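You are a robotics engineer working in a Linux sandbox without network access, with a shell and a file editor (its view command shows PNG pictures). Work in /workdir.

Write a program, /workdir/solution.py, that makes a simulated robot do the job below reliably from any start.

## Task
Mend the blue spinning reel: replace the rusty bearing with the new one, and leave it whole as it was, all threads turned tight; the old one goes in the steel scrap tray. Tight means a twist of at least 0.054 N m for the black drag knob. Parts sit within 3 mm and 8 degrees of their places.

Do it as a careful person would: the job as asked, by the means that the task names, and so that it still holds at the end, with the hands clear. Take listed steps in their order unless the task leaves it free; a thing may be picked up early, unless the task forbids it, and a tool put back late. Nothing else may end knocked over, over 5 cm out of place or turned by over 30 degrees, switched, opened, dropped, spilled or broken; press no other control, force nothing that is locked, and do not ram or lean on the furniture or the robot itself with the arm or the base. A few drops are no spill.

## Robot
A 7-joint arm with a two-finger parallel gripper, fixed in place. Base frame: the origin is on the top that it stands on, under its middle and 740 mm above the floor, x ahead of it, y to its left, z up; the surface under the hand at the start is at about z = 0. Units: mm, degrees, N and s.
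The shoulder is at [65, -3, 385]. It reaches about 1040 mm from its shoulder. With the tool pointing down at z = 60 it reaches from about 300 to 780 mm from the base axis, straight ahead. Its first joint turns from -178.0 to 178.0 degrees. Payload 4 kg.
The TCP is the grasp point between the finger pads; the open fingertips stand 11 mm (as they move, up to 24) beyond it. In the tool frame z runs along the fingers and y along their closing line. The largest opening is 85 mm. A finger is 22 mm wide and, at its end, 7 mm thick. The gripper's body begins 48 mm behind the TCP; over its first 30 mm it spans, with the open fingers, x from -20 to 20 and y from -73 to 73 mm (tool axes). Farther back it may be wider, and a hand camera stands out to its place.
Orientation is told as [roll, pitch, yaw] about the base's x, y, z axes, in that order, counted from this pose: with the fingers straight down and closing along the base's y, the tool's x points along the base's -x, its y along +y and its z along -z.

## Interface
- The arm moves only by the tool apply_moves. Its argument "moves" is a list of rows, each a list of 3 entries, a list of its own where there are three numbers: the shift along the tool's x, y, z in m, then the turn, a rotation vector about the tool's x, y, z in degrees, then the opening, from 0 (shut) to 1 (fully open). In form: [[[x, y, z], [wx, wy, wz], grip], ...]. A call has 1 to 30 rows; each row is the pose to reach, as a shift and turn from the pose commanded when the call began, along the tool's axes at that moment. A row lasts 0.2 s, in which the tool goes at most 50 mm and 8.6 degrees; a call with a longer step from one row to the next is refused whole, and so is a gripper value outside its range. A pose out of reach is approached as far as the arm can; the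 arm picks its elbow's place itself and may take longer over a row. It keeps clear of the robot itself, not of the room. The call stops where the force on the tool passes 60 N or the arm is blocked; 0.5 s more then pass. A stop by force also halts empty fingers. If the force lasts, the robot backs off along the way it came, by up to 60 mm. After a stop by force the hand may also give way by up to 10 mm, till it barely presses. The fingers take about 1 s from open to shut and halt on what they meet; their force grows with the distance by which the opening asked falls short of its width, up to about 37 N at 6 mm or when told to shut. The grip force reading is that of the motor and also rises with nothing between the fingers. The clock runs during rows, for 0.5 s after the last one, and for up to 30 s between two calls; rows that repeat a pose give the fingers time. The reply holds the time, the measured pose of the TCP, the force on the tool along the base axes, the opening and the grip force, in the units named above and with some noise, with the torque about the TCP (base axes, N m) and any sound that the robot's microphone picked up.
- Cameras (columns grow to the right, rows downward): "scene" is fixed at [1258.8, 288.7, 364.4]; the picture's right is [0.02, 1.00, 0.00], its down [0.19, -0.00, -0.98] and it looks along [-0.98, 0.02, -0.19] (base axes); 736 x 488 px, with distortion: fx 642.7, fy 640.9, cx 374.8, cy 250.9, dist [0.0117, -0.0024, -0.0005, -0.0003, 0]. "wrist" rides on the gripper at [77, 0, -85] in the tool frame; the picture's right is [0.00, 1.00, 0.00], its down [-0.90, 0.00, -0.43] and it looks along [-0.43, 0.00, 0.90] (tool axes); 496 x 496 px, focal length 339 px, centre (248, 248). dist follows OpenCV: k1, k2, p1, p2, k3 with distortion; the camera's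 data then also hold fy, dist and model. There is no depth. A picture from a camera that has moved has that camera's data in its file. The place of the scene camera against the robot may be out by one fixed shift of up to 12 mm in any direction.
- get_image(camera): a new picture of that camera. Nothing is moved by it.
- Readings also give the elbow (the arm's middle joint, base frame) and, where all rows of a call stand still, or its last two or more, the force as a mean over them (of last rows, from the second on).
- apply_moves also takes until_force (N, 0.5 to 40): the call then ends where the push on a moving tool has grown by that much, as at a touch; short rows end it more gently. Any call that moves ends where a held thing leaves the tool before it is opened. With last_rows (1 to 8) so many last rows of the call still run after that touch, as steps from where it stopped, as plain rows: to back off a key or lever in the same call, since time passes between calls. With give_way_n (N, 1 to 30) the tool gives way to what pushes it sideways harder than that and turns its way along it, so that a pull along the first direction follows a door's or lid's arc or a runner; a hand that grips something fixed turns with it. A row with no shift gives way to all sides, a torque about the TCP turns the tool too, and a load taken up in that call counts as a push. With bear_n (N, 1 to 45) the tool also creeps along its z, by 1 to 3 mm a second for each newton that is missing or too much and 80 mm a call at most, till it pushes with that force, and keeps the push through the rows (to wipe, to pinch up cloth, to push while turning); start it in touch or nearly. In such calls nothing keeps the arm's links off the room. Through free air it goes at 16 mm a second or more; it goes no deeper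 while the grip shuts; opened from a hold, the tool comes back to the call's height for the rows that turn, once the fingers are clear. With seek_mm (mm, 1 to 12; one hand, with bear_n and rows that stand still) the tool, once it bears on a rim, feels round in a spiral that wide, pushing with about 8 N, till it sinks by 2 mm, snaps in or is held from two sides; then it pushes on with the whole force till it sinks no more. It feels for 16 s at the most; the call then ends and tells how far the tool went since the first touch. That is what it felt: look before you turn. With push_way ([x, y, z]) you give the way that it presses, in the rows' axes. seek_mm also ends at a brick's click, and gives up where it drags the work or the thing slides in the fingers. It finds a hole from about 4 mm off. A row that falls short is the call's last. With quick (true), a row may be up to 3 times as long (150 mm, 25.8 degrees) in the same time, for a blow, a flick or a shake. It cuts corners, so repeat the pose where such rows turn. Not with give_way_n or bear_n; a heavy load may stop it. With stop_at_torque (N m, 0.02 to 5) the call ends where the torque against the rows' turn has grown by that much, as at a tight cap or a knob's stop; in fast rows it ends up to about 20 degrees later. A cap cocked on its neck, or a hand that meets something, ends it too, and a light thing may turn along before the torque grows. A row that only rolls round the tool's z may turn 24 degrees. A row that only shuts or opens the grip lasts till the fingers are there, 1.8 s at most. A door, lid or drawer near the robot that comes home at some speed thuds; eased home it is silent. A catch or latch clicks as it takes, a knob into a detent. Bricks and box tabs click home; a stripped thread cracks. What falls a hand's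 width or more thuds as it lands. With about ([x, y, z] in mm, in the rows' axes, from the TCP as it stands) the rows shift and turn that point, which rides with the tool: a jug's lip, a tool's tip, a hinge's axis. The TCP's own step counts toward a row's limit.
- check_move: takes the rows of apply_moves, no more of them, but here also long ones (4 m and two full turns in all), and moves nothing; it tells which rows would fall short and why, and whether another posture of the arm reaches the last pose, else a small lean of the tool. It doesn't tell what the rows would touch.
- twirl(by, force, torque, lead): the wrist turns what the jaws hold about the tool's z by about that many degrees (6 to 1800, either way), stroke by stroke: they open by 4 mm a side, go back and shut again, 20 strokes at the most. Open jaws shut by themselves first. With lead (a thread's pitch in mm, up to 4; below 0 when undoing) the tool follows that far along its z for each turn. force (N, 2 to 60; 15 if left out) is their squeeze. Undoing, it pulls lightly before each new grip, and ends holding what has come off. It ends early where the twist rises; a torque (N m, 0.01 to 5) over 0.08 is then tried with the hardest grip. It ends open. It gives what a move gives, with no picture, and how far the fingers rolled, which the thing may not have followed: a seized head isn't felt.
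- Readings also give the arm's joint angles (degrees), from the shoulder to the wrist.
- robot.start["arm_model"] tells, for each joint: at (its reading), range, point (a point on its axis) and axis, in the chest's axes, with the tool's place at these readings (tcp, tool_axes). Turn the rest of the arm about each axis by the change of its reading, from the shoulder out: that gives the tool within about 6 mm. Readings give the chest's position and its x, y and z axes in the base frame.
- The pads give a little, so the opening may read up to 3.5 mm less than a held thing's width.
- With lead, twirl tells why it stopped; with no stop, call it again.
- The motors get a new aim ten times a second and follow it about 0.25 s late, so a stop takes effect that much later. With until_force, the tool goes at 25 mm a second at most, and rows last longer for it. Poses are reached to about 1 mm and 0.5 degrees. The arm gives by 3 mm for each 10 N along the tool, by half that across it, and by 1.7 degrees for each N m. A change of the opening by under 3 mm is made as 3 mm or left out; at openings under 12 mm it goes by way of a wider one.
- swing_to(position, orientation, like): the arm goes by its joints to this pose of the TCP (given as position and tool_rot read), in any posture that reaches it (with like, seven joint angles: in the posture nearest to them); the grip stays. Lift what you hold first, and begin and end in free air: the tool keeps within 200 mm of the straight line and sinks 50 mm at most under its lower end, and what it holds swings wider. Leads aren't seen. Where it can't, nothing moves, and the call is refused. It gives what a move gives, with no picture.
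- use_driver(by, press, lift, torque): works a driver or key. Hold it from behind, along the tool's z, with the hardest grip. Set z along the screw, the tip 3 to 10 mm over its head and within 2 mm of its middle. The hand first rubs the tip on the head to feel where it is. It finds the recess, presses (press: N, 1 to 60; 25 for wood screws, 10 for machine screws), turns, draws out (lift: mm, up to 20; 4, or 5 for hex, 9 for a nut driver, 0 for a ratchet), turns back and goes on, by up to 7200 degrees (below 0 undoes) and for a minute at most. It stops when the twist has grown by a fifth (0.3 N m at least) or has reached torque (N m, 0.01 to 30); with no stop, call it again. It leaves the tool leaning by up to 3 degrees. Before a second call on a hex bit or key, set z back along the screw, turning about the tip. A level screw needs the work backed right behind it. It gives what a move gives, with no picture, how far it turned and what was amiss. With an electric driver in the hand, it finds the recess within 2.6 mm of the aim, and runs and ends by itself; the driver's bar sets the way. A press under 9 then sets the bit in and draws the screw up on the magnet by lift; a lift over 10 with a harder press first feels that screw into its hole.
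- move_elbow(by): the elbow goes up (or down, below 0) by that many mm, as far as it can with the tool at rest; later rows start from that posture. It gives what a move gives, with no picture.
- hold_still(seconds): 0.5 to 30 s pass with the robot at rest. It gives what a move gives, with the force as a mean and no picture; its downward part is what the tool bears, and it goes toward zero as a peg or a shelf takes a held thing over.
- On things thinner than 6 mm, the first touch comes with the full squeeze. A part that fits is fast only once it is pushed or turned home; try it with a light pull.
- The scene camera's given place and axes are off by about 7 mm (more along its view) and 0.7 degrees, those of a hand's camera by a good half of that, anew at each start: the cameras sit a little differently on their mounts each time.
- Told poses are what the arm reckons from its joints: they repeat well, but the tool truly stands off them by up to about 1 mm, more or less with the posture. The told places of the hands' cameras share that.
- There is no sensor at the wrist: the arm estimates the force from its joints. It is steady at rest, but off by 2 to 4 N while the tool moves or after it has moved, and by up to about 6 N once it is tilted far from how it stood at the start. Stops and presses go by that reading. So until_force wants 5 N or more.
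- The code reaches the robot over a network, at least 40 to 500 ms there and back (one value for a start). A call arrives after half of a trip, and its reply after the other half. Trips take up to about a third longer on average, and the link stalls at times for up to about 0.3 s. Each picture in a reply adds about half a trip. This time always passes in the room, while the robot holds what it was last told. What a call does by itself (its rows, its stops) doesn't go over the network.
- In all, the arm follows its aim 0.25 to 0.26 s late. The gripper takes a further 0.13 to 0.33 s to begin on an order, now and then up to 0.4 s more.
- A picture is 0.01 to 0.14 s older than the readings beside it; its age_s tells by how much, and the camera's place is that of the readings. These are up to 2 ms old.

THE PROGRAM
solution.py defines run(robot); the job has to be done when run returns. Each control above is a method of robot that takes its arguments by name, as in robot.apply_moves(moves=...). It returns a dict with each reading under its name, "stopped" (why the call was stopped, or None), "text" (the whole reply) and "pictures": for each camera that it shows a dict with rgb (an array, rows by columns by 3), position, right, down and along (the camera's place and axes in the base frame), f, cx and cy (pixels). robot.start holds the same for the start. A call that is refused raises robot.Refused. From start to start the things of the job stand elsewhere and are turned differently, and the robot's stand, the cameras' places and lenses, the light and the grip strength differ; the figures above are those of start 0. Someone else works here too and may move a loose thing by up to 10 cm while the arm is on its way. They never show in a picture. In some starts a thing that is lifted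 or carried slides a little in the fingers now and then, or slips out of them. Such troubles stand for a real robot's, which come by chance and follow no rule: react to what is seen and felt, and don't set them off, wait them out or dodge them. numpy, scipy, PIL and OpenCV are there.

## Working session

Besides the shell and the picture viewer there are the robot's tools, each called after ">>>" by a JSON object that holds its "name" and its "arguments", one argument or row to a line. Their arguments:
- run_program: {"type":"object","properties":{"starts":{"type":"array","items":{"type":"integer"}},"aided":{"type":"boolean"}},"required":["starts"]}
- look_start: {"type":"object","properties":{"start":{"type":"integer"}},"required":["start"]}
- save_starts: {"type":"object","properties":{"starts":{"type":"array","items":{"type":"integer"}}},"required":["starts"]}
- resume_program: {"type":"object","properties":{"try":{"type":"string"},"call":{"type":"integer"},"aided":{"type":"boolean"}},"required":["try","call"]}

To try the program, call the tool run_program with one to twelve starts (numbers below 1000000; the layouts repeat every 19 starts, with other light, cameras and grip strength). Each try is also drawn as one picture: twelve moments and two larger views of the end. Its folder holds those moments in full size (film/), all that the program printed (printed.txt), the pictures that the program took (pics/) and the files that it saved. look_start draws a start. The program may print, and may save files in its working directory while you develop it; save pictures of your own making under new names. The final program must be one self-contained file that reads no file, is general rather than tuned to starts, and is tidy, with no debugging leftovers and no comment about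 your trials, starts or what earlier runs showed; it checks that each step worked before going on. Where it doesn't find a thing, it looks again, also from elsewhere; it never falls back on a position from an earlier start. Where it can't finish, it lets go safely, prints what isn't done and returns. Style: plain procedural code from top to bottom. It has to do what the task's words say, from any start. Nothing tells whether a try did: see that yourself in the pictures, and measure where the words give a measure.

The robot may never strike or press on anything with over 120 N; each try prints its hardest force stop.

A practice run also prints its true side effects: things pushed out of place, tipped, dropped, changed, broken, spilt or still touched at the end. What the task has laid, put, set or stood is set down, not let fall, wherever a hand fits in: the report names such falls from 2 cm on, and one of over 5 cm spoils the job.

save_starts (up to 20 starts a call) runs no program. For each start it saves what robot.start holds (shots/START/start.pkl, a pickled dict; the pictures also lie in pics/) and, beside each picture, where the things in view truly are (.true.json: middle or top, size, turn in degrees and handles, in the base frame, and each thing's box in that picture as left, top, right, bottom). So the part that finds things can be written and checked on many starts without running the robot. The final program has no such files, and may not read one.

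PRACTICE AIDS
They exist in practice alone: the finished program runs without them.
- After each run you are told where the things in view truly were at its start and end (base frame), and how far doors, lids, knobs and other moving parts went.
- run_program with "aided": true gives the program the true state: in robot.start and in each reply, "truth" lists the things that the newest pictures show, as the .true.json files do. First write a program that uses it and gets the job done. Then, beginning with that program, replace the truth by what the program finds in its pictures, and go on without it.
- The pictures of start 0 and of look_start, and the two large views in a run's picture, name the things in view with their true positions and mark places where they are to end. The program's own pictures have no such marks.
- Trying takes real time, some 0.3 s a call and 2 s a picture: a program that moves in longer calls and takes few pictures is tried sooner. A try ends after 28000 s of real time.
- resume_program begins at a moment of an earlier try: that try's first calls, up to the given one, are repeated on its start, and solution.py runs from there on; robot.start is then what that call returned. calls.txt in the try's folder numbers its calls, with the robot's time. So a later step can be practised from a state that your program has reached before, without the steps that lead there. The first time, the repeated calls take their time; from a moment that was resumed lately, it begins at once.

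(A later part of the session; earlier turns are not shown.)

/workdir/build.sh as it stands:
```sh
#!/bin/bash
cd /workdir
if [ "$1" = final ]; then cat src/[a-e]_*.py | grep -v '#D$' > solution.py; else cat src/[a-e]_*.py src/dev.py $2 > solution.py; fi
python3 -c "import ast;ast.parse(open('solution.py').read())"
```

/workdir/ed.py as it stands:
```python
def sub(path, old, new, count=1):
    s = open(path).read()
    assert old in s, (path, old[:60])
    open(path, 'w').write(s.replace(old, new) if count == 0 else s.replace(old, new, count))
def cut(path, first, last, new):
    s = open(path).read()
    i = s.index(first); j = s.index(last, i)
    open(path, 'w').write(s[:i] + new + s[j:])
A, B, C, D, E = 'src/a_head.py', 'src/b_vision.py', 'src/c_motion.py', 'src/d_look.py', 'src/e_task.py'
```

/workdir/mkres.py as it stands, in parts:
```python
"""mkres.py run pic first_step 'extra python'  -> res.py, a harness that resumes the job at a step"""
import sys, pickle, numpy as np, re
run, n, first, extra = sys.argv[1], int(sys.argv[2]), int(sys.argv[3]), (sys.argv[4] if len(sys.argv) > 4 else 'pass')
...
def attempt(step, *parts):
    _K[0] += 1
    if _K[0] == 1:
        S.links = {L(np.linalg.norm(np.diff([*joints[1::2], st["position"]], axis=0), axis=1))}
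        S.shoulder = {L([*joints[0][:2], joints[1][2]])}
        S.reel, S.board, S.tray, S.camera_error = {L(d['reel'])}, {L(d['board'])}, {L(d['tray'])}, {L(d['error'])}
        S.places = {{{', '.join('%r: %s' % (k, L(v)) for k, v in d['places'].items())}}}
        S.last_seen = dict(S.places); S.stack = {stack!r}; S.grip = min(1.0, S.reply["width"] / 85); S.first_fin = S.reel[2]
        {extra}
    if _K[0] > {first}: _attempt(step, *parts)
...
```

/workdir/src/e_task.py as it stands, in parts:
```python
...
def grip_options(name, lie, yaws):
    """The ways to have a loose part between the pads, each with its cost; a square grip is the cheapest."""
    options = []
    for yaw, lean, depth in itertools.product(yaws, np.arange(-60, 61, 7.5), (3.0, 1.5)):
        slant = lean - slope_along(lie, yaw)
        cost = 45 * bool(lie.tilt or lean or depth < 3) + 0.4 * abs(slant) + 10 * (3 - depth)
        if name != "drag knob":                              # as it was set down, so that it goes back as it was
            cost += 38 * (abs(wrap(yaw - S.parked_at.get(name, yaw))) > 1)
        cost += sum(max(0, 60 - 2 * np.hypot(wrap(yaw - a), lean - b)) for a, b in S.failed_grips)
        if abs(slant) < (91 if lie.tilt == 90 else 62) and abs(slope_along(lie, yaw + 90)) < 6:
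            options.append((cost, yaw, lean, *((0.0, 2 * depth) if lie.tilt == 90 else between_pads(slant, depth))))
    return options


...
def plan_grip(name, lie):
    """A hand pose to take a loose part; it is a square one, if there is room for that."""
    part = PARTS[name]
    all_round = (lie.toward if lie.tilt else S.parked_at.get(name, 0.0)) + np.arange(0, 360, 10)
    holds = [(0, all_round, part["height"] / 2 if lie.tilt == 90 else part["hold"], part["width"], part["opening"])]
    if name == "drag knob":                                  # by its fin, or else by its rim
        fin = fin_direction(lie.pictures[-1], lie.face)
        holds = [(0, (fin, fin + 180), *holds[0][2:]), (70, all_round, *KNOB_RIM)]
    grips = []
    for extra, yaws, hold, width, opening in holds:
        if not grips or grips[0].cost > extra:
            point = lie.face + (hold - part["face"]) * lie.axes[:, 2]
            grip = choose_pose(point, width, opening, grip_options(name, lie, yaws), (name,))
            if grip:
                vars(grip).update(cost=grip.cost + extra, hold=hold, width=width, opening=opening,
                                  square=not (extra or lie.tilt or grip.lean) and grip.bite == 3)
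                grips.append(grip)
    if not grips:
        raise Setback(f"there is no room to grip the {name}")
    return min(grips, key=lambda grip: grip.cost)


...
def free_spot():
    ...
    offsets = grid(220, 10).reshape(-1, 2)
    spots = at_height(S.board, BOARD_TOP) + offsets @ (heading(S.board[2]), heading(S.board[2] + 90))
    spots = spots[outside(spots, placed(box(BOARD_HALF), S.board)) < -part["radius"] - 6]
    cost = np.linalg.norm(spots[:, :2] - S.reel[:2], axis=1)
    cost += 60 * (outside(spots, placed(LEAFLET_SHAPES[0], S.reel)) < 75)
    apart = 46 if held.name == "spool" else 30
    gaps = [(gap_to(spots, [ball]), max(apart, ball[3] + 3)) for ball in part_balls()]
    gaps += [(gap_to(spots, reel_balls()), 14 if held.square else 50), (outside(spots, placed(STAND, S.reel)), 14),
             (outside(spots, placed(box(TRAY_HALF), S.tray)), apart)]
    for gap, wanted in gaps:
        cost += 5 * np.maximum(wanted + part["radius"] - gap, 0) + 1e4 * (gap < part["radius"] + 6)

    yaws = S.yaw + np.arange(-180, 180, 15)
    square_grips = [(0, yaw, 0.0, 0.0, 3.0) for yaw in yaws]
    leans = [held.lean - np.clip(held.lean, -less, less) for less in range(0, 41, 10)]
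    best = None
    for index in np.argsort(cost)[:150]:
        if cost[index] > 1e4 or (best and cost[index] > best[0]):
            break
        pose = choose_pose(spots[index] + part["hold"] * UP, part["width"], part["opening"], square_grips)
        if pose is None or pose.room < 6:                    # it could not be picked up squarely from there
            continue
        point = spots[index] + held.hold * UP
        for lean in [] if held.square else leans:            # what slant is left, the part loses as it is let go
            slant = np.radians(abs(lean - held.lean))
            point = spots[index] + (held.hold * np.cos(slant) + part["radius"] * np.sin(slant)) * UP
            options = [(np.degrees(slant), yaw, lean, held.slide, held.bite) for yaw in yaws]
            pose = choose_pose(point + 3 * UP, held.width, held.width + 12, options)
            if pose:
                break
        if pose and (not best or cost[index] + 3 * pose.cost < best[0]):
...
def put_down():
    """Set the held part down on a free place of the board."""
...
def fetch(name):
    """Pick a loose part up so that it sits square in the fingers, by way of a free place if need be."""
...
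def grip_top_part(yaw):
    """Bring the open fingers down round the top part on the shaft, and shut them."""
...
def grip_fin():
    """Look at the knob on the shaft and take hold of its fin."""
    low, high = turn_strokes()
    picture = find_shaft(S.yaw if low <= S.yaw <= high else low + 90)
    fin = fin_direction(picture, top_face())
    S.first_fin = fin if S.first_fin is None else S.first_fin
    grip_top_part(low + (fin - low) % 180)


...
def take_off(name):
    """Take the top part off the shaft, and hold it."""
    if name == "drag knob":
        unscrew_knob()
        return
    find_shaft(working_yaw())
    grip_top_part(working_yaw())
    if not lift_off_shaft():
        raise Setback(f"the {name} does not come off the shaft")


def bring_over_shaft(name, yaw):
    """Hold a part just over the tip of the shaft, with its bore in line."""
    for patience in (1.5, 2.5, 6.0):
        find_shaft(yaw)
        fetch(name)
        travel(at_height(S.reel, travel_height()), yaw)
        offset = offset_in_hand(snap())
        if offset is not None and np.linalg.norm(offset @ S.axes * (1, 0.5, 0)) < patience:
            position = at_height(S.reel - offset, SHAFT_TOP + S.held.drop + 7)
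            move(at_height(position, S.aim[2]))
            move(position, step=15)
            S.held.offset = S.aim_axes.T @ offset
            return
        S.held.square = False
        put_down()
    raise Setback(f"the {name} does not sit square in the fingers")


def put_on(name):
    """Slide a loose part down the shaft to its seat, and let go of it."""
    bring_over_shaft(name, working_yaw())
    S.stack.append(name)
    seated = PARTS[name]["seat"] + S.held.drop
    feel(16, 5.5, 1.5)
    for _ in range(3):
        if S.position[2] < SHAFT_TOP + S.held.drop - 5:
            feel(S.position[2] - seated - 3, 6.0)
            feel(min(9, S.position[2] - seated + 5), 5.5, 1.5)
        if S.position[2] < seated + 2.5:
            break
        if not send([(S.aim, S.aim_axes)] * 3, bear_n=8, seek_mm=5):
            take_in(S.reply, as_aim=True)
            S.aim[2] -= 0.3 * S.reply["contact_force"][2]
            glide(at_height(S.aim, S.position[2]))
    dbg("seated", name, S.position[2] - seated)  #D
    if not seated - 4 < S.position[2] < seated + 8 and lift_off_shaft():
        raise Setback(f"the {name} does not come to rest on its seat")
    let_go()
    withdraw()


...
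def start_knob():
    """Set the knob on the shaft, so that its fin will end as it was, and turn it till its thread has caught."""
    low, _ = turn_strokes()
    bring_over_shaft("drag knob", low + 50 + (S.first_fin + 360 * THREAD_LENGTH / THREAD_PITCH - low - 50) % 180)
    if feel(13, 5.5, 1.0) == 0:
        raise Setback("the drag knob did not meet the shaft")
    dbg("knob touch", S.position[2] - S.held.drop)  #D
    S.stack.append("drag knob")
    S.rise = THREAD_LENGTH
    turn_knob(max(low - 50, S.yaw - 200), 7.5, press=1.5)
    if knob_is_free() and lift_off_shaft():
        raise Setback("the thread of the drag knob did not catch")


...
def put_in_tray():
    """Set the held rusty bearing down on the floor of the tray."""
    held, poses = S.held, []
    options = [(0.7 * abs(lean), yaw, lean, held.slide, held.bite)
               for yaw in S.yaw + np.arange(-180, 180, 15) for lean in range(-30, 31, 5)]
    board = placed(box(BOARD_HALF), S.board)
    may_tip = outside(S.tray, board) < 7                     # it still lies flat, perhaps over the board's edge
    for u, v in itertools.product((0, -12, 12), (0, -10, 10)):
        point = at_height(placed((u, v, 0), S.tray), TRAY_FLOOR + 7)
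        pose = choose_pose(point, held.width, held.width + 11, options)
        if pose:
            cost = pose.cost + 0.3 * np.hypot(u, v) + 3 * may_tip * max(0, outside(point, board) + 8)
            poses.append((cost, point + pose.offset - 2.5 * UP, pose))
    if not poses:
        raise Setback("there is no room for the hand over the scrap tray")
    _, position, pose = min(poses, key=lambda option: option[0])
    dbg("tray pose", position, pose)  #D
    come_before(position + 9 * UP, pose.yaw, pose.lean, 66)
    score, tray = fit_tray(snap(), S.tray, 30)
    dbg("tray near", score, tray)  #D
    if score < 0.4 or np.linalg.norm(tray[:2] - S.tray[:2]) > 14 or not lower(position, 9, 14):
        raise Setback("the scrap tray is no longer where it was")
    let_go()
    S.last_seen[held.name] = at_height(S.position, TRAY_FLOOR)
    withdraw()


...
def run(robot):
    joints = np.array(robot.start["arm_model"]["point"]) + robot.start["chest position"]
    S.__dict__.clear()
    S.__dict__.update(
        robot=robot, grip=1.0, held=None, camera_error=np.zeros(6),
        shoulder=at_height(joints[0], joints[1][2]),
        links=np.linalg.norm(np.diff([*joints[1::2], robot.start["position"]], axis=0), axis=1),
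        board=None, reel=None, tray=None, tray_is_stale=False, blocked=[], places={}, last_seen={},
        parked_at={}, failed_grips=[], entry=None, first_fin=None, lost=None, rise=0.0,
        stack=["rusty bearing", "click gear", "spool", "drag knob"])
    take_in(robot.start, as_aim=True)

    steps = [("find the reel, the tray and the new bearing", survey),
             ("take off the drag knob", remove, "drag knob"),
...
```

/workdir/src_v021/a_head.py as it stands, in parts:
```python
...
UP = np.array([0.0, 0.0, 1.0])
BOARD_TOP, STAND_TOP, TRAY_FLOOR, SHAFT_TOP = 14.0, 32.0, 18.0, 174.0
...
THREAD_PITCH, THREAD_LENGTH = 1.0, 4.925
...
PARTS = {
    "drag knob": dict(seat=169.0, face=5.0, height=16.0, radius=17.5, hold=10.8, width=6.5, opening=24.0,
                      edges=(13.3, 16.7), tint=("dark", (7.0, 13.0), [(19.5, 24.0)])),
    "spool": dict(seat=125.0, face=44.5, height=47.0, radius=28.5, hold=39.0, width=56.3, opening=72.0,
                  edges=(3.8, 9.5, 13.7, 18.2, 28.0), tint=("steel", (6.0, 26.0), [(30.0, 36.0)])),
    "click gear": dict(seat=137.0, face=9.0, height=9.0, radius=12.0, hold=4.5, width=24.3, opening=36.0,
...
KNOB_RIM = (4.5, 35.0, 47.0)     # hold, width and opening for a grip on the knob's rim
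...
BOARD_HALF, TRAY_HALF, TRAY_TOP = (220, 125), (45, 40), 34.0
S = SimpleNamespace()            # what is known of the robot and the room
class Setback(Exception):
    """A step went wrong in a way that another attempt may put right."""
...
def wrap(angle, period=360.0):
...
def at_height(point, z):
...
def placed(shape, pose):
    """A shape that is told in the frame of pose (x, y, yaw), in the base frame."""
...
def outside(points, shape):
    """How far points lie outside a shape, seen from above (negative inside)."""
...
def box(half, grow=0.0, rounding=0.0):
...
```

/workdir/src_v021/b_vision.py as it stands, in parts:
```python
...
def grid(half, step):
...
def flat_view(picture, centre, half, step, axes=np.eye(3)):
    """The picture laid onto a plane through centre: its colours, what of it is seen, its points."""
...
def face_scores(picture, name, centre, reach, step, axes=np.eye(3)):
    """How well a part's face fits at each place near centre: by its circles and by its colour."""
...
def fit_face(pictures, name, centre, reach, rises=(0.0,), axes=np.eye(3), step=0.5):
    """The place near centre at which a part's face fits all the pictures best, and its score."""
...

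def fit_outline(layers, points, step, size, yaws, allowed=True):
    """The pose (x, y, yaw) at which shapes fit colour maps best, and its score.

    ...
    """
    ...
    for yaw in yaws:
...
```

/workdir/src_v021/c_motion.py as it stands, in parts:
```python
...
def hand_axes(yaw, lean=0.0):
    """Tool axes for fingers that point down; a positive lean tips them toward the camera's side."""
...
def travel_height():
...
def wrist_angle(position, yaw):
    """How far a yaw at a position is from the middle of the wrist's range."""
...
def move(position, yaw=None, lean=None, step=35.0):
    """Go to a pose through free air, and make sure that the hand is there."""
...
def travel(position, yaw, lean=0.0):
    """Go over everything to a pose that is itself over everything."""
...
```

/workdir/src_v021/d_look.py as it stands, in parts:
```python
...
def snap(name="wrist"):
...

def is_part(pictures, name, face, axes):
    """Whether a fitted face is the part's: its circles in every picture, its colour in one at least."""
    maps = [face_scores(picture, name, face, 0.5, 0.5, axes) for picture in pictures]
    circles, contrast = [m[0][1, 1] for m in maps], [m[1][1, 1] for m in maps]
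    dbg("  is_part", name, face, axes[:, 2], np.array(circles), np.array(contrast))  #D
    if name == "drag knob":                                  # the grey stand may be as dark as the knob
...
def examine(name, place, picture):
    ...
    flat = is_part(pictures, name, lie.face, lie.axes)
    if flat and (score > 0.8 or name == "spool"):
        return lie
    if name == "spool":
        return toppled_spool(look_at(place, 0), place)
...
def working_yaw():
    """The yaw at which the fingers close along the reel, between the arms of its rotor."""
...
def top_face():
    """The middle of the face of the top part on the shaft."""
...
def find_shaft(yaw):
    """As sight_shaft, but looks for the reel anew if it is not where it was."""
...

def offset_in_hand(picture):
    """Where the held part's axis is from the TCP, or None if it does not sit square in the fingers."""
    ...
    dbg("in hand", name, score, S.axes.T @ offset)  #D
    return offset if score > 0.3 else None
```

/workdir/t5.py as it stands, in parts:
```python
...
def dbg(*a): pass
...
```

View /workdir/m.png

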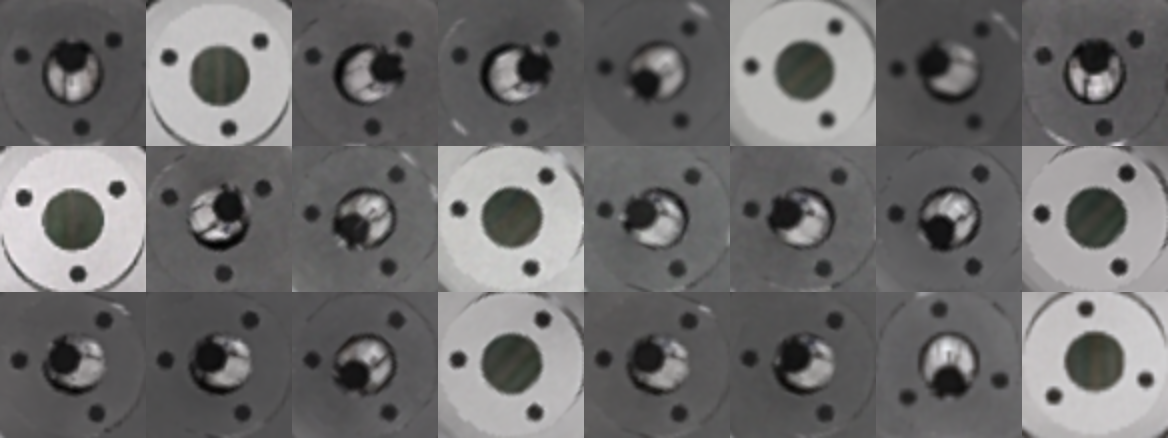

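```bash
cd /workdir && sed -n '/missed the new/,/^grasp/p' runs/021_start54/log.txt | grep -E "flat|grasp" | cut -c1-150; cat > fix.py <<'EOF'
from ed import *
sub(B, '''def fit_outline(''', '''def spool_spin(picture, face):
    """How the spool is turned, to within a third of a turn, from the three holes round its bore."""
    colours, _, _ = flat_view(picture, face, 9, 0.25)
    holes = cv2.morphologyEx(np.log(colours.mean(axis=-1) + 25), cv2.MORPH_BLACKHAT, np.ones((11, 11)))
    offsets = grid(9, 0.25) @ (1, 1j)
    ring = np.abs(np.abs(offsets) - 6.3) < 1.0
    return float(np.degrees(np.angle((holes * offsets ** 3)[ring].sum())) / 3)


def fit_outline(''')
sub(D, '''def is_part(pictures, name, face, axes):
    """Whether a fitted face is the part's: its circles in every picture, its colour in one at least."""
    maps = [face_scores(picture, name, face, 0.5, 0.5, axes) for picture in pictures]
    circles, contrast = [m[0][1, 1] for m in maps], [m[1][1, 1] for m in maps]
''', '''def scores_at(pictures, name, face, axes):
    """How well a face fits each picture: by its circles, and by its colour."""
    maps = [face_scores(picture, name, face, 0.5, 0.5, axes) for picture in pictures]
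    return [circles[1, 1] for circles, _, _ in maps], [contrast[1, 1] for _, contrast, _ in maps]


def is_part(pictures, name, face, axes):
    """Whether a fitted face is the part's: its circles in every picture, its colour in one at least."""
    circles, contrast = scores_at(pictures, name, face, axes)
''')
sub(D, '''    if flat and (score > 0.8 or name == "spool"):
        return lie
''', '''    circles, _ = scores_at(pictures, name, lie.face, lie.axes)
    beyond_doubt = score > 0.8 and min(circles) > 0.7 * max(circles) and not S.failed_grips
    if flat and (beyond_doubt or name == "spool"):           # from one side, a part that leans can look flat
        return lie
''')
sub(E, '''        cost = 45 * bool(lie.tilt or lean or depth < 3) + 0.4 * abs(slant) + 10 * (3 - depth)
        if name != "drag knob":                              # as it was set down, so that it goes back as it was
            cost += 38 * (abs(wrap(yaw - S.parked_at.get(name, yaw))) > 1)
''', '''        cost = 0.4 * abs(slant) + 10 * (3 - depth)
        if lie.tilt or lean or depth < 3:
            cost += 80
        elif name in ("click gear", "spool"):                # as it was set down, so that it goes back as it was
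            cost += 38 * (abs(wrap(yaw - S.parked_at.get(name, yaw))) > 1)
''')
sub(E, "(70, all_round, *KNOB_RIM)]", "(105, all_round, *KNOB_RIM)]")
sub(E, '''        if pose is None or pose.room < 6:                    # it could not be picked up squarely from there
            continue
''', '''        if pose is None or pose.room < (6 if held.square else 9):
            continue                                         # it could not be picked up squarely from there
''')
sub(E, '''             (outside(spots, placed(box(TRAY_HALF), S.tray)), apart)]
''', '''             (outside(spots, placed(box(TRAY_HALF), S.tray)), apart)]
    if not held.square:
        cost += 150 * (np.linalg.norm((spots - S.last_seen[held.name])[:, :2], axis=1) < 30)
''')
sub(E, "may_tip = outside(S.tray, board) < 7 ", "may_tip = outside(S.tray, board) < 2 ")
sub(E, '''    S.first_fin = fin if S.first_fin is None else S.first_fin
''', '''    S.first_turns.setdefault("drag knob", fin)
''')
sub(E, '''    find_shaft(working_yaw())
    grip_top_part(working_yaw())
''', '''    picture = find_shaft(working_yaw())
    if name == "spool":
        S.first_turns.setdefault(name, spool_spin(picture, top_face()))
    grip_top_part(working_yaw())
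''')
cut(E, 'def bring_over_shaft(', 'def put_on(', '''def bring_over_shaft(name, yaw):
    """Hold a part just over the tip of the shaft, with its bore in line; the spool is turned as it was at first."""
    for patience in (1.5, 2.5, 6.0):
        find_shaft(yaw)
        fetch(name)
        travel(at_height(S.reel, travel_height()), yaw)
        picture = snap()
        face = face_in_hand(picture)
        if face is not None:
            S.held.offset = S.axes.T @ at_height(face - S.position, 0)
        if face is not None and np.linalg.norm(S.held.offset * (1, 0.5, 0)) < patience:
            turn = wrap(S.first_turns[name] - spool_spin(picture, face), 120) if name == "spool" else 0.0
            yaw = S.yaw + turn * (abs(wrist_angle(S.aim, S.yaw + turn)) < 145)
            position = at_height(S.reel - hand_axes(yaw) @ S.held.offset, SHAFT_TOP + S.held.drop + 7)
            move(at_height(position, S.aim[2]), yaw)
            move(position, step=15)
            return
        S.held.square = False
        put_down()
    raise Setback(f"the {name} does not sit square in the fingers")


''')
cut(D, 'def offset_in_hand(', '    return offset if score > 0.3 else None\n', '''def face_in_hand(picture):
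    """The middle of the held part's face, or None if it does not sit square in the fingers."""
    name = S.held.name
    centre = S.position + (PARTS[name]["face"] - S.held.drop) * UP
    score, face = fit_face([dict(picture, clear=np.ones_like(picture["clear"]))], name, centre, 7)
    dbg("in hand", name, score, S.axes.T @ (face - centre))  #D
''')
sub(D, '    return offset if score > 0.3 else None\n', '    return face if score > 0.3 else None\n')
sub(E, '''    bring_over_shaft("drag knob", low + 50 + (S.first_fin + 360 * THREAD_LENGTH / THREAD_PITCH - low - 50) % 180)
''', '''    fin = S.first_turns["drag knob"] + 360 * THREAD_LENGTH / THREAD_PITCH
    bring_over_shaft("drag knob", low + 50 + (fin - low - 50) % 180)
''')
sub(E, "first_fin=None", "first_turns={}")
sub('mkres.py', "S.first_fin = S.reel[2]", "S.first_turns = {{'drag knob': S.reel[2], 'spool': S.reel[2] + 20}}")
EOF
python3 fix.py && ./build.sh && python3 lint.py | grep -v "unused local"; cat t5.py
```

```text
  flat new bearing 1.19 [410.86 388.37  23.  ]
grasp new bearing offset=[-4.04 -0.37 23.63] yaw=365.23 lean=-30.00 slide=8.30 bite=1.91 room=15.25 cost=98.73 hold=4.50 width=19.70 opening=32.00 squ
unused []
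S attrs not initialised ['__dict__', 'aim', 'aim_axes', 'axes', 'lean', 'position', 'reply', 'yaw']
long lines [1574, 1576, 1586, 1587, 1589]
import pickle, json, time, sys, glob
exec(''.join(open(f).read() for f in sorted(glob.glob('src/[a-e]_*.py'))))
def dbg(*a): pass
np.set_printoptions(suppress=True, precision=0, linewidth=160)
def setup(s):
    t = {}
    for c in ['scene', 'wrist']:
        for x in json.load(open(f'shots/{s}/pics/000_{c}.true.json'))['things']: t[x['name']] = x
    st = pickle.load(open(f'shots/{s}/start.pkl', 'rb'))
    model = st['arm_model']; joints = np.array(model['point']) + st['chest position']
    k = t['black drag knob']; reel = np.array([*k['centre'][:2], k['yaw']], float)
    T = t['scrap']
    S.__dict__.clear()
    S.__dict__.update(held=None, shoulder=at_height(joints[0], joints[1][2]), links=np.linalg.norm(np.diff([*joints[1::2], st["position"]], axis=0), axis=1), reel=reel, board=np.array(placed((-10, -15, 0), reel)),
        tray=np.array([*T['top'][:2], T['yaw']], float), blocked=[], places={}, parked_at={}, yaw=0., stack=[], rise=0, failed_grips=[])
    return t
def P(p): return None if p is None else 'y%d l%d s%d b%.1f r%.0f' % (wrap(p.yaw - S.reel[2]), p.lean, p.slide, p.bite, p.room)
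def uv(p): return '(%d,%d)' % ((p[:2] - S.reel[:2]) @ heading(S.reel[2])[:2], (p[:2] - S.reel[:2]) @ heading(S.reel[2] + 90)[:2])
def hold(name, **k):
    S.held = SimpleNamespace(name=name, width=PARTS[name]['width'], square=True, lean=0, slide=0, bite=3, hold=PARTS[name]['hold']); vars(S.held).update(k)
if __name__ == '__main__':
  for s in [int(a) for a in sys.argv[1:]] or range(19):
    t = setup(s); t0 = time.time(); b = t['new bearing']
    c = np.array(b['centre'], float); tilt = b['tilt']
    S.places['new bearing'] = c - 4.5 * UP
    out = ['%2d' % s, 'reach %d' % np.linalg.norm(S.reel[:2] - S.shoulder[:2]), 'wrist %d' % wrist_angle(at_height(S.reel, 0), working_yaw())]
    for name in ('drag knob', 'spool', 'click gear'):
        S.yaw = working_yaw() if name != 'drag knob' else turn_strokes()[1]
        hold(name); spot, pos, pose = free_spot(); S.places[name] = spot; S.parked_at[name] = pose.yaw
        out.append(name[-4:] + uv(spot) + P(pose))
    hold('rusty bearing'); poses = []
    options = [(0.7 * abs(lean), yaw, lean, 0, 3) for yaw in S.yaw + np.arange(-180, 180, 15) for lean in range(-30, 31, 5)]
    for u, v in itertools.product((0, -12, 12), (0, -9, 9)):
        point = at_height(placed((u, v, 0), S.tray), TRAY_FLOOR + 7)
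        pose = choose_pose(point, 20, 31, options)
        if pose: poses.append((pose.cost + 0.3 * np.hypot(u, v), pose))
    out.append('tray' + uv(S.tray) + str(P(min(poses, key=lambda o: o[0])[1]) if poses else None))
    S.held = None
    toward = 0
    if tilt > 5:
        d = c[:2] - S.board[:2]; toward = min([S.board[2] + 90 * i for i in range(4)], key=lambda a: -(d @ heading(a)[:2] - BOARD_HALF[int(round((a - S.board[2]) / 90)) % 2]))
    ax = tilted(tilt if tilt > 5 else 0, toward)
    face = c + 4.5 * ax[:, 2]
    if tilt <= 5: face[2] = 23 if c[2] > 12 else 9
    lie = SimpleNamespace(face=face, tilt=tilt if tilt > 5 else 0, toward=toward, axes=ax)
    try:
        g = plan_grip('new bearing', lie); out.append('NEW' + uv(c) + 'z%d ' % c[2] + P(g) + (' sq' if g.square else ' NONSQ'))
        del S.places['new bearing']
        if not g.square:
            S.yaw = g.yaw; hold('new bearing', square=False, lean=g.lean - slope_along(lie, g.yaw), slide=g.slide, bite=g.bite)
            spot, pos, pose = free_spot(); out.append('-> ' + uv(spot) + P(pose) + ' held lean %d' % S.held.lean)
    except (Setback, GiveUp) as e: out.append('NEW' + uv(c) + repr(e))
    S.held = None
    for name in ('click gear', 'spool'):
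        lie = SimpleNamespace(face=S.places[name] + PARTS[name]['face'] * UP, tilt=0, toward=0, axes=np.eye(3))
        g = plan_grip(name, lie); out.append('%d%s' % (wrap(g.yaw - S.parked_at[name]), '' if g.square else 'NONSQ')); del S.places[name]
    print(' | '.join(out), '%.1fs' % (time.time() - t0))
```

```bash
cd /workdir && sed -i "s/rise=0, failed_grips=\[\])/rise=0, failed_grips=[], last_seen={})/; s/S.places\['new bearing'\] = c - 4.5 \* UP/S.places['new bearing'] = S.last_seen['new bearing'] = c - 4.5 * UP/" t5.py && python3 t5.py | cut -d'|' -f1,7-
```

```text
 0 | tray(202,-32)y150 l0 s0 b3.0 r10 | NEW(115,0)z18 y-145 l0 s0 b3.0 r5 sq | 0 | 0 2.2s
 1 | tray(207,-67)y15 l0 s0 b3.0 r10 | NEW(83,-137)z18 y90 l0 s0 b3.0 r29 sq | 0 | 0 3.2s
 2 | tray(127,-4)y135 l0 s0 b3.0 r8 | NEW(-38,-94)z18 y15 l0 s0 b3.0 r5 sq | 0 | 0 1.3s
 3 | tray(61,-149)y90 l0 s0 b3.0 r9 | NEW(177,-89)z18 y145 l7 s-1 b1.8 r26 NONSQ | -> (-160,-44)y160 l7 s-1 b1.8 r19 held lean 7 | 0 | 0 2.4s
 4 | tray(176,1)y90 l0 s0 b3.0 r10 | NEW(70,-126)z18 y85 l0 s0 b3.0 r29 sq | 0 | 0 2.3s
 5 | tray(150,20)y90 l0 s0 b3.0 r10 | NEW(196,-122)z18 y90 l0 s0 b3.0 r50 sq | 0 | 0 1.9s
 6 | tray(196,-134)y150 l0 s0 b3.0 r10 | NEW(159,-41)z18 y175 l0 s0 b3.0 r15 sq | 0 | 0 3.0s
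 7 | tray(137,7)y45 l0 s0 b3.0 r10 | NEW(79,-118)z18 y85 l0 s0 b3.0 r17 sq | 0 | 0 1.8s
 8 | tray(150,19)y90 l0 s0 b3.0 r10 | NEW(203,-59)z18 y90 l0 s0 b3.0 r24 sq | 0 | 0 1.8s
 9 | tray(211,-96)y15 l-10 s0 b3.0 r10 | NEW(6,-88)z18 y65 l-22 s7 b1.9 r11 NONSQ | -> (-120,-84)y65 l-22 s7 b1.9 r15 held lean -22 | 0 | 0 2.6s
10 | tray(135,23)y60 l0 s0 b3.0 r9 | NEW(187,-107)z18 y90 l0 s0 b3.0 r24 sq | 0 | 0 2.1s
11 | tray(128,12)y-150 l0 s0 b3.0 r9 | NEW(114,-101)z18 y85 l0 s0 b3.0 r31 sq | 0 | 0 2.1s
12 | tray(144,-152)y105 l0 s0 b3.0 r10 | NEW(125,33)z18 y155 l0 s0 b3.0 r15 sq | 0 | 0 2.7s
13 | tray(129,-18)y120 l0 s0 b3.0 r8 | NEW(120,-148)z11 y90 l-15 s-8 b2.0 r25 NONSQ | -> (120,-104)y-60 l37 s-8 b2.0 r17 held lean 37 | 0 | 0 4.9s
14 | tray(149,19)y90 l0 s0 b3.0 r10 | NEW(164,-57)z18 y85 l0 s0 b3.0 r20 sq | 0 | 0 1.8s
15 | tray(153,-9)y105 l0 s0 b3.0 r10 | NEW(56,-89)z18 y155 l0 s0 b3.0 r0 sq | 0 | 0 1.6s
16 | tray(207,-112)y60 l0 s0 b3.0 r10 | NEW(106,4)z18 y-170 l-15 s6 b1.8 r14 NONSQ | -> (150,-4)y-80 l-15 s6 b1.8 r15 held lean -15 | 0 | 0 2.9s
17 | tray(149,19)y90 l0 s0 b3.0 r11 | NEW(144,-164)z4 y85 l0 s0 b3.0 r16 sq | 0 | 0 1.9s
18 | tray(42,-141)y105 l0 s0 b3.0 r10 | NEW(126,-168)z4 y130 l0 s0 b3.0 r2 sq | 0 | 0 2.3s
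```

```bash
cd /workdir && cat > fix.py <<'EOF'
from ed import *
sub(E, '''        cost = 0.4 * abs(slant) + 10 * (3 - depth)
        if lie.tilt or lean or depth < 3:
            cost += 80
        elif name in ("click gear", "spool"):                # as it was set down, so that it goes back as it was
            cost += 38 * (abs(wrap(yaw - S.parked_at.get(name, yaw))) > 1)
''', '''        askew = bool(lie.tilt or lean or depth < 3)
        cost = 45 * askew + 0.4 * abs(slant) + 10 * (3 - depth)
        if name in ("click gear", "spool"):                  # as it was set down, so that it goes back as it was
            cost += 38 * (askew or abs(wrap(yaw - S.parked_at.get(name, yaw))) > 1)
''')
sub(E, "(105, all_round, *KNOB_RIM)]", "(70, all_round, *KNOB_RIM)]")
EOF
python3 fix.py && python3 t5.py | cut -d'|' -f1,8- && ./build.sh && python3 lint.py | grep -v "unused local"
```

```text
 0 | NEW(115,0)z18 y-145 l0 s0 b3.0 r5 sq | 0 | 0 2.4s
 1 | NEW(83,-137)z18 y90 l0 s0 b3.0 r29 sq | 0 | 0 3.4s
 2 | NEW(-38,-94)z18 y15 l0 s0 b3.0 r5 sq | 0 | 0 1.4s
 3 | NEW(177,-89)z18 y145 l7 s-1 b1.8 r26 NONSQ | -> (-160,-44)y160 l7 s-1 b1.8 r19 held lean 7 | 0 | 0 2.5s
 4 | NEW(70,-126)z18 y85 l0 s0 b3.0 r29 sq | 0 | 0 2.5s
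 5 | NEW(196,-122)z18 y90 l0 s0 b3.0 r50 sq | 0 | 0 2.1s
 6 | NEW(159,-41)z18 y175 l0 s0 b3.0 r15 sq | 0 | 0 3.3s
 7 | NEW(79,-118)z18 y85 l0 s0 b3.0 r17 sq | 0 | 0 2.0s
 8 | NEW(203,-59)z18 y90 l0 s0 b3.0 r24 sq | 0 | 0 1.9s
 9 | NEW(6,-88)z18 y65 l-22 s7 b1.9 r11 NONSQ | -> (-120,-84)y65 l-22 s7 b1.9 r15 held lean -22 | 0 | 0 2.9s
10 | NEW(187,-107)z18 y90 l0 s0 b3.0 r24 sq | 0 | 0 2.3s
11 | NEW(114,-101)z18 y85 l0 s0 b3.0 r31 sq | 0 | 0 2.3s
12 | NEW(125,33)z18 y155 l0 s0 b3.0 r15 sq | 0 | 0 3.0s
13 | NEW(120,-148)z11 y90 l-15 s-8 b2.0 r25 NONSQ | -> (120,-104)y-60 l37 s-8 b2.0 r17 held lean 37 | 0 | 0 5.5s
14 | NEW(164,-57)z18 y85 l0 s0 b3.0 r20 sq | 0 | 0 2.1s
15 | NEW(56,-89)z18 y105 l-15 s6 b1.8 r16 NONSQ | -> (39,-114)y90 l-15 s6 b1.8 r21 held lean -15 | 0 | 0 1.9s
16 | NEW(106,4)z18 y-170 l-15 s6 b1.8 r14 NONSQ | -> (150,-4)y-80 l-15 s6 b1.8 r15 held lean -15 | 0 | 0 3.2s
17 | NEW(144,-164)z4 y85 l0 s0 b3.0 r16 sq | 0 | 0 2.1s
18 | NEW(126,-168)z4 y130 l0 s0 b3.0 r2 sq | 0 | 0 2.4s
unused []
S attrs not initialised ['__dict__', 'aim', 'aim_axes', 'axes', 'lean', 'position', 'reply', 'yaw']
long lines [1573, 1575, 1585, 1586, 1588]
```

>>> {"name": "run_program", "arguments": {
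  "starts": [48,49,50,53,57,59,66,70,73,75,79,89]
}}

```text
start 48: the program ran to its end; ended at 539 s after 324 calls; force stops 0; side effects: none; picture: runs/022_start48/film.png
truly, at the start (base frame, mm): new bearing middle [303.0, 473.0, 18.0], turned -126.0 degrees; spool with green line middle [490.0, 365.0, 148.0], turned 180.0 degrees; black drag knob middle [490.0, 365.0, 177.0], turned 180.0 degrees; scrap top [355.0, 342.0, 18.0], turned 163.0 degrees; spinning reel leaflet middle [488.0, 109.0, 133.0], turned -173.0 degrees
truly, at the end (base frame, mm): spool with green line middle [489.0, 364.0, 148.0], turned -180.0 degrees; black drag knob middle [489.0, 364.0, 177.0], turned 0.0 degrees; rusty bearing middle [352.0, 340.0, 22.0], turned 150.0 degrees; scrap top [354.0, 341.0, 18.0], turned 163.0 degrees; blue spinning reel middle [523.0, 344.0, 94.0], turned -180.0 degrees; steel scrap tray middle [354.0, 341.0, 24.0], turned 163.0 degrees; reel service board middle [499.0, 379.0, 7.0], turned 180.0 degrees; spinning reel leaflet middle [488.0, 109.0, 133.0], turned -173.0 degrees
The drag knob is tight: 0.44 N m.
The reel is mended.

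start 49: the program ran to its end; ended at 643 s after 356 calls; force stops 0; side effects: none; picture: runs/022_start49/film.png
truly, at the start (base frame, mm): new bearing middle [772.0, 112.0, 18.0], turned 79.0 degrees; spool with green line middle [619.0, 103.0, 148.0], turned 45.0 degrees; black drag knob middle [619.0, 103.0, 177.0], turned 45.0 degrees; scrap top [701.0, 203.0, 18.0], turned -9.0 degrees; spinning reel leaflet middle [441.0, 296.0, 133.0], turned 42.0 degrees; blue spinning reel middle [580.0, 93.0, 94.0], turned 45.0 degrees; reel service board middle [622.0, 85.0, 7.0], turned 45.0 degrees; steel scrap tray middle [701.0, 203.0, 24.0], turned -9.0 degrees
truly, at the end (base frame, mm): spool with green line middle [618.0, 103.0, 148.0], turned 44.0 degrees; black drag knob middle [619.0, 102.0, 177.0], turned 48.0 degrees; rusty bearing middle [699.0, 201.0, 22.0], turned 158.0 degrees; scrap top [701.0, 203.0, 18.0], turned -9.0 degrees; blue spinning reel middle [580.0, 93.0, 94.0], turned 45.0 degrees; reel service board middle [622.0, 85.0, 7.0], turned 45.0 degrees; spinning reel leaflet middle [441.0, 296.0, 133.0], turned 42.0 degrees; steel scrap tray middle [701.0, 203.0, 24.0], turned -9.0 degrees
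the drag knob slipped out of the fingers; trying again
The drag knob is tight: 0.50 N m.
The reel is mended.

start 50: the program ran to its end; ended at 542 s after 317 calls; force stops 0; side effects: none; picture: runs/022_start50/film.png
truly, at the start (base frame, mm): new bearing middle [613.0, 285.0, 18.0], turned 117.0 degrees; spool with green line middle [548.0, 173.0, 148.0], turned 45.0 degrees; black drag knob middle [548.0, 173.0, 177.0], turned 45.0 degrees; scrap top [758.0, 167.0, 15.0], turned 60.0 degrees; spinning reel leaflet middle [410.0, 399.0, 133.0], turned 54.0 degrees
truly, at the end (base frame, mm): spool with green line middle [550.0, 173.0, 148.0], turned 45.0 degrees; black drag knob middle [550.0, 173.0, 177.0], turned 48.0 degrees; rusty bearing middle [759.0, 167.0, 20.0], turned 43.0 degrees; scrap top [760.0, 166.0, 15.0], turned 59.0 degrees; blue spinning reel middle [511.0, 164.0, 94.0], turned 45.0 degrees; reel service board middle [553.0, 156.0, 7.0], turned 45.0 degrees; spinning reel leaflet middle [410.0, 399.0, 133.0], turned 54.0 degrees; steel scrap tray middle [761.0, 165.0, 21.0], turned 59.0 degrees
The drag knob is tight: 0.52 N m.
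The reel is mended.

start 53: the program ran to its end; ended at 686 s after 382 calls; force stops 0; side effects: none; picture: runs/022_start53/film.png
truly, at the start (base frame, mm): new bearing middle [686.0, 115.0, 18.0], turned 18.0 degrees; spool with green line middle [583.0, 138.0, 148.0], turned 45.0 degrees; black drag knob middle [583.0, 138.0, 177.0], turned 45.0 degrees; scrap top [698.0, 240.0, 18.0], turned 64.0 degrees; spinning reel leaflet middle [434.0, 357.0, 133.0], turned 46.0 degrees
truly, at the end (base frame, mm): spool with green line middle [585.0, 139.0, 148.0], turned 47.0 degrees; black drag knob middle [584.0, 139.0, 177.0], turned 47.0 degrees; rusty bearing middle [697.0, 243.0, 22.0], turned 59.0 degrees; scrap top [698.0, 240.0, 18.0], turned 64.0 degrees; blue spinning reel middle [546.0, 129.0, 94.0], turned 45.0 degrees; reel service board middle [587.0, 121.0, 7.0], turned 45.0 degrees; spinning reel leaflet middle [434.0, 357.0, 133.0], turned 46.0 degrees; steel scrap tray middle [698.0, 240.0, 24.0], turned 64.0 degrees
The drag knob is tight: 0.52 N m.
The reel is mended.

start 57: the program ran to its end; ended at 585 s after 322 calls; force stops 0; side effects: none; picture: runs/022_start57/film.png
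truly, at the start (base frame, mm): new bearing middle [489.0, 397.0, 18.0], turned 172.0 degrees; spool with green line middle [407.0, 315.0, 148.0], turned 45.0 degrees; black drag knob middle [407.0, 315.0, 177.0], turned 45.0 degrees; scrap top [573.0, 435.0, 18.0], turned -73.0 degrees; spinning reel leaflet middle [137.0, 423.0, 133.0], turned 40.0 degrees; blue spinning reel middle [368.0, 305.0, 94.0], turned 45.0 degrees
truly, at the end (base frame, mm): spool with green line middle [407.0, 315.0, 148.0], turned 44.0 degrees; black drag knob middle [408.0, 315.0, 177.0], turned 46.0 degrees; rusty bearing middle [574.0, 438.0, 22.0], turned 105.0 degrees; scrap top [574.0, 435.0, 18.0], turned -73.0 degrees; blue spinning reel middle [369.0, 306.0, 94.0], turned 45.0 degrees; reel service board middle [411.0, 297.0, 7.0], turned 45.0 degrees; spinning reel leaflet middle [137.0, 423.0, 133.0], turned 40.0 degrees; steel scrap tray middle [574.0, 435.0, 24.0], turned -73.0 degrees
The drag knob is tight: 0.61 N m.
The reel is mended.

start 59: the program ran to its end; ended at 636 s after 377 calls; force stops 0; side effects: none; picture: runs/022_start59/film.png
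truly, at the start (base frame, mm): new bearing middle [658.0, 9.0, 18.0], turned -121.0 degrees; spool with green line middle [619.0, 103.0, 148.0], turned 45.0 degrees; black drag knob middle [619.0, 103.0, 177.0], turned 45.0 degrees; scrap top [713.0, 190.0, 18.0], turned 55.0 degrees; spinning reel leaflet middle [361.0, 213.0, 133.0], turned 50.0 degrees; blue spinning reel middle [580.0, 93.0, 94.0], turned 45.0 degrees
truly, at the end (base frame, mm): spool with green line middle [618.0, 101.0, 148.0], turned 45.0 degrees; black drag knob middle [618.0, 102.0, 177.0], turned 47.0 degrees; rusty bearing middle [713.0, 192.0, 22.0], turned 90.0 degrees; scrap top [712.0, 189.0, 18.0], turned 55.0 degrees; blue spinning reel middle [580.0, 93.0, 94.0], turned 45.0 degrees; reel service board middle [622.0, 85.0, 7.0], turned 45.0 degrees; spinning reel leaflet middle [361.0, 213.0, 133.0], turned 50.0 degrees; steel scrap tray middle [712.0, 189.0, 24.0], turned 55.0 degrees
the click gear slipped out of the fingers; trying again
the drag knob is no longer where it was; trying again
The drag knob is tight: 0.56 N m.
The reel is mended.

start 66: the program ran to its end; ended at 451 s after 238 calls; force stops 0; side effects: none; picture: runs/022_start66/film.png
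truly, at the start (base frame, mm): new bearing middle [650.0, 80.0, 18.0], turned -85.0 degrees; spool with green line middle [583.0, 138.0, 148.0], turned 45.0 degrees; black drag knob middle [583.0, 138.0, 177.0], turned 45.0 degrees; scrap top [801.0, 219.0, 18.0], turned 146.0 degrees; blue spinning reel middle [545.0, 128.0, 94.0], turned 45.0 degrees; spinning reel leaflet middle [342.0, 290.0, 133.0], turned 40.0 degrees; reel service board middle [587.0, 120.0, 7.0], turned 45.0 degrees
truly, at the end (base frame, mm): new bearing middle [681.0, 109.0, 18.0], turned -88.0 degrees; brass click gear middle [643.0, 252.0, 18.0], turned 105.0 degrees; spool with green line middle [707.0, 147.0, 38.0], turned 45.0 degrees; black drag knob middle [616.0, 25.0, 22.0], turned 45.0 degrees; rusty bearing middle [821.0, 239.0, 14.0], turned -29.0 degrees; scrap top [802.0, 220.0, 17.0], turned 146.0 degrees; blue spinning reel middle [545.0, 129.0, 94.0], turned 45.0 degrees; reel service board middle [587.0, 120.0, 7.0], turned 45.0 degrees; steel scrap tray middle [803.0, 221.0, 23.0], turned 146.0 degrees; spinning reel leaflet middle [342.0, 290.0, 133.0], turned 40.0 degrees
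the fingers closed to 0.0 mm and missed the new bearing; trying again
there is no room to grip the new bearing; trying again
there is no room to grip the new bearing; trying again
there is no room to grip the new bearing; trying again
there is no room to grip the new bearing; trying again
there is no room to grip the new bearing; trying again
there is no room to grip the new bearing; trying again
Could not fit the new bearing: too many attempts failed.
Not done: fit the new bearing; fit the click gear; fit the spool; screw the drag knob tight.

start 70: the program ran to its end; ended at 704 s after 363 calls; force stops 0; side effects: none; picture: runs/022_start70/film.png
truly, at the start (base frame, mm): new bearing middle [370.0, 514.0, 11.0], turned 155.0 degrees; spool with green line middle [490.0, 365.0, 148.0], turned 180.0 degrees; black drag knob middle [490.0, 365.0, 177.0], turned 180.0 degrees; scrap top [361.0, 384.0, 18.0], turned 5.0 degrees; steel scrap tray middle [361.0, 384.0, 24.0], turned 5.0 degrees
truly, at the end (base frame, mm): spool with green line middle [490.0, 365.0, 148.0], turned -179.0 degrees; black drag knob middle [490.0, 365.0, 177.0], turned 0.0 degrees; rusty bearing middle [361.0, 383.0, 22.0], turned -150.0 degrees; scrap top [361.0, 384.0, 18.0], turned 5.0 degrees; blue spinning reel middle [524.0, 345.0, 94.0], turned 180.0 degrees; steel scrap tray middle [361.0, 384.0, 24.0], turned 5.0 degrees; reel service board middle [500.0, 380.0, 7.0], turned 180.0 degrees; spinning reel leaflet middle [544.0, 104.0, 133.0], turned -179.0 degrees
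The drag knob is tight: 0.30 N m.
The reel is mended.

start 73: the program ran to its end; ended at 596 s after 352 calls; force stops 0; side effects: none; picture: runs/022_start73/film.png
truly, at the start (base frame, mm): new bearing middle [384.0, 361.0, 18.0], turned -19.0 degrees; spool with green line middle [490.0, 365.0, 148.0], turned 180.0 degrees; black drag knob middle [490.0, 365.0, 177.0], turned 180.0 degrees; scrap top [283.0, 478.0, 18.0], turned -27.0 degrees; spinning reel leaflet middle [517.0, 89.0, 133.0], turned 178.0 degrees; blue spinning reel middle [524.0, 345.0, 94.0], turned 180.0 degrees
truly, at the end (base frame, mm): spool with green line middle [488.0, 363.0, 148.0], turned -180.0 degrees; black drag knob middle [489.0, 364.0, 177.0], turned 0.0 degrees; rusty bearing middle [285.0, 484.0, 22.0], turned 150.0 degrees; scrap top [282.0, 478.0, 18.0], turned -27.0 degrees; blue spinning reel middle [523.0, 344.0, 94.0], turned -180.0 degrees; reel service board middle [499.0, 379.0, 7.0], turned 180.0 degrees; steel scrap tray middle [282.0, 478.0, 24.0], turned -27.0 degrees; spinning reel leaflet middle [517.0, 89.0, 133.0], turned 178.0 degrees
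The drag knob is tight: 0.57 N m.
The reel is mended.

start 75: the program ran to its end; ended at 611 s after 356 calls; force stops 0; side effects: none; picture: runs/022_start75/film.png
truly, at the start (base frame, mm): new bearing middle [364.0, 534.0, 4.0], turned -161.0 degrees; spool with green line middle [490.0, 365.0, 148.0], turned 180.0 degrees; black drag knob middle [490.0, 365.0, 177.0], turned 180.0 degrees; scrap top [448.0, 506.0, 18.0], turned -168.0 degrees
truly, at the end (base frame, mm): spool with green line middle [490.0, 365.0, 148.0], turned -179.0 degrees; black drag knob middle [490.0, 366.0, 177.0], turned 1.0 degrees; rusty bearing middle [449.0, 515.0, 20.0], turned -166.0 degrees; scrap top [448.0, 510.0, 17.0], turned -168.0 degrees; blue spinning reel middle [524.0, 346.0, 94.0], turned -180.0 degrees; reel service board middle [500.0, 381.0, 7.0], turned 180.0 degrees; steel scrap tray middle [448.0, 511.0, 23.0], turned -168.0 degrees; spinning reel leaflet middle [581.0, 84.0, 133.0], turned 173.0 degrees
The drag knob is tight: 0.72 N m.
The reel is mended.

start 79: the program ran to its end; ended at 646 s after 349 calls; force stops 0; side effects: none; picture: runs/022_start79/film.png
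truly, at the start (base frame, mm): new bearing middle [808.0, 165.0, 18.0], turned 43.0 degrees; spool with green line middle [619.0, 103.0, 148.0], turned 45.0 degrees; black drag knob middle [619.0, 103.0, 177.0], turned 45.0 degrees; scrap top [768.0, 41.0, 16.0], turned -141.0 degrees; blue spinning reel middle [580.0, 93.0, 94.0], turned 45.0 degrees; spinning reel leaflet middle [502.0, 345.0, 133.0], turned 47.0 degrees
truly, at the end (base frame, mm): spool with green line middle [618.0, 103.0, 148.0], turned 45.0 degrees; black drag knob middle [619.0, 103.0, 177.0], turned 47.0 degrees; rusty bearing middle [768.0, 38.0, 20.0], turned 45.0 degrees; scrap top [769.0, 40.0, 15.0], turned -140.0 degrees; blue spinning reel middle [581.0, 93.0, 94.0], turned 45.0 degrees; reel service board middle [622.0, 85.0, 7.0], turned 45.0 degrees; steel scrap tray middle [770.0, 39.0, 21.0], turned -140.0 degrees; spinning reel leaflet middle [502.0, 345.0, 133.0], turned 47.0 degrees
The drag knob is tight: 0.37 N m.
The reel is mended.

start 89: the program ran to its end; ended at 829 s after 432 calls; force stops 0; side effects: none; picture: runs/022_start89/film.png
truly, at the start (base frame, mm): new bearing middle [370.0, 514.0, 11.0], turned 155.0 degrees; spool with green line middle [490.0, 365.0, 148.0], turned 180.0 degrees; black drag knob middle [490.0, 365.0, 177.0], turned 180.0 degrees; scrap top [361.0, 384.0, 18.0], turned 5.0 degrees; steel scrap tray middle [361.0, 384.0, 24.0], turned 5.0 degrees; blue spinning reel middle [524.0, 345.0, 94.0], turned -180.0 degrees; reel service board middle [500.0, 380.0, 7.0], turned -180.0 degrees
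truly, at the end (base frame, mm): spool with green line middle [490.0, 365.0, 148.0], turned -179.0 degrees; black drag knob middle [489.0, 364.0, 177.0], turned 2.0 degrees; rusty bearing middle [360.0, 381.0, 22.0], turned -150.0 degrees; scrap top [361.0, 384.0, 18.0], turned 5.0 degrees; blue spinning reel middle [523.0, 344.0, 94.0], turned -180.0 degrees; steel scrap tray middle [361.0, 384.0, 24.0], turned 5.0 degrees; reel service board middle [500.0, 380.0, 7.0], turned 180.0 degrees; spinning reel leaflet middle [544.0, 104.0, 133.0], turned -179.0 degrees
the new bearing is no longer where it was; trying again
The drag knob is tight: 0.60 N m.
The reel is mended.
```

```bash
cd /workdir; sed -n '/fit the new/,$p' runs/022_start66/log.txt | cut -c1-190 | grep -v -E "^   \. apply [0-9]+  " | head -48; grep -E "^spot" runs/022_start66/log.txt | cut -c1-150
```

```text
===== fit the new bearing
PIC 28 
  is_part collar [582.83 138.4  128.  ] [0. 0. 1.] [0.66] [0.64]
PIC 29 
  likely new bearing 1.09 [648.78  80.66  23.  ]
PIC 30 
  flat new bearing 1.27 [648.93  80.76  21.  ]
  is_part new bearing [649.19  80.49  23.  ] [0. 0. 1.] [0.88 0.83] [0.85 0.74]
grasp new bearing offset=[ 0.79 -1.36 23.75] yaw=120.00 lean=-22.50 slide=7.63 bite=1.85 room=11.06 cost=62.47 hold=4.50 width=19.70 opening=32.00 square=False
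PIC 31 
   . apply 11 {'until_force': 7.0} 309.40 (688) [653.3, 74.9, 53.5] [-0.2, -22.6, 120.2] F [-0.2, -1.2, -0.6] Tz -0.03 w 31.10 j [4, 16, -40]
PIC 32 
   . apply 4 {'until_force': 7.0} 311.10 (692) [650.5, 78.3, 41.4] [-0.2, -22.6, 120.2] F [-0.4, -2.1, -1.0] Tz 0.12 w 31.10 j [4, 16, -39]
PRINT the fingers closed to 0.0 mm and missed the new bearing; trying again
PIC 33 
  is_part collar [583.06 138.01 128.  ] [0. 0. 1.] [0.66] [0.64]
PIC 34 
  likely new bearing 1.07 [680.42 109.02  23.  ]
PIC 35 
  flat new bearing 1.29 [680.57 109.51  21.  ]
  is_part new bearing [680.78 109.09  23.  ] [0. 0. 1.] [0.91 0.88] [0.85 0.81]
PIC 36 
PIC 37 
  slanted new bearing 1.30 [680.64 109.38  21.55] 6 294
  flat again 1.29
PRINT there is no room to grip the new bearing; trying again
PIC 38 
  is_part collar [583.11 138.23 128.  ] [0. 0. 1.] [0.67] [0.64]
PIC 39 
  likely new bearing 1.08 [680.65 109.53  23.  ]
PIC 40 
  flat new bearing 1.30 [680.72 109.66  21.  ]
  is_part new bearing [681.06 109.31  23.  ] [0. 0. 1.] [0.87 0.87] [0.83 0.79]
PIC 41 
PIC 42 
  slanted new bearing 1.30 [680.59 109.82  20.02] 6 342
  flat again 1.25
PRINT there is no room to grip the new bearing; trying again
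PIC 43 
  is_part collar [582.66 138.36 128.  ] [0. 0. 1.] [0.66] [0.64]
PIC 44 
  likely new bearing 1.10 [681.06 109.58  23.  ]
PIC 45 
  flat new bearing 1.29 [681.   109.87  21.  ]
  is_part new bearing [681.33 109.55  23.  ] [0. 0. 1.] [0.9  0.89] [0.88 0.83]
PIC 46 
PIC 47 
  slanted new bearing 1.30 [681.11 109.77  21.57] 6 328
spot drag knob [615.95  24.55  14.  ] offset=[ 0.   0.  21.4] yaw=224.80 lean=0.00 slide=0.00 bite=3.00 room=17.12 cost=2.40
spot spool [707.87 144.75  14.  ] offset=[ 0.    0.   17.04] yaw=135.00 lean=0.00 slide=0.00 bite=3.00 room=16.82 cost=0.00
spot click gear [644.23 250.82  14.  ] offset=[ 0.    0.   21.09] yaw=195.00 lean=0.00 slide=0.00 bite=3.00 room=14.71 cost=2.98
```

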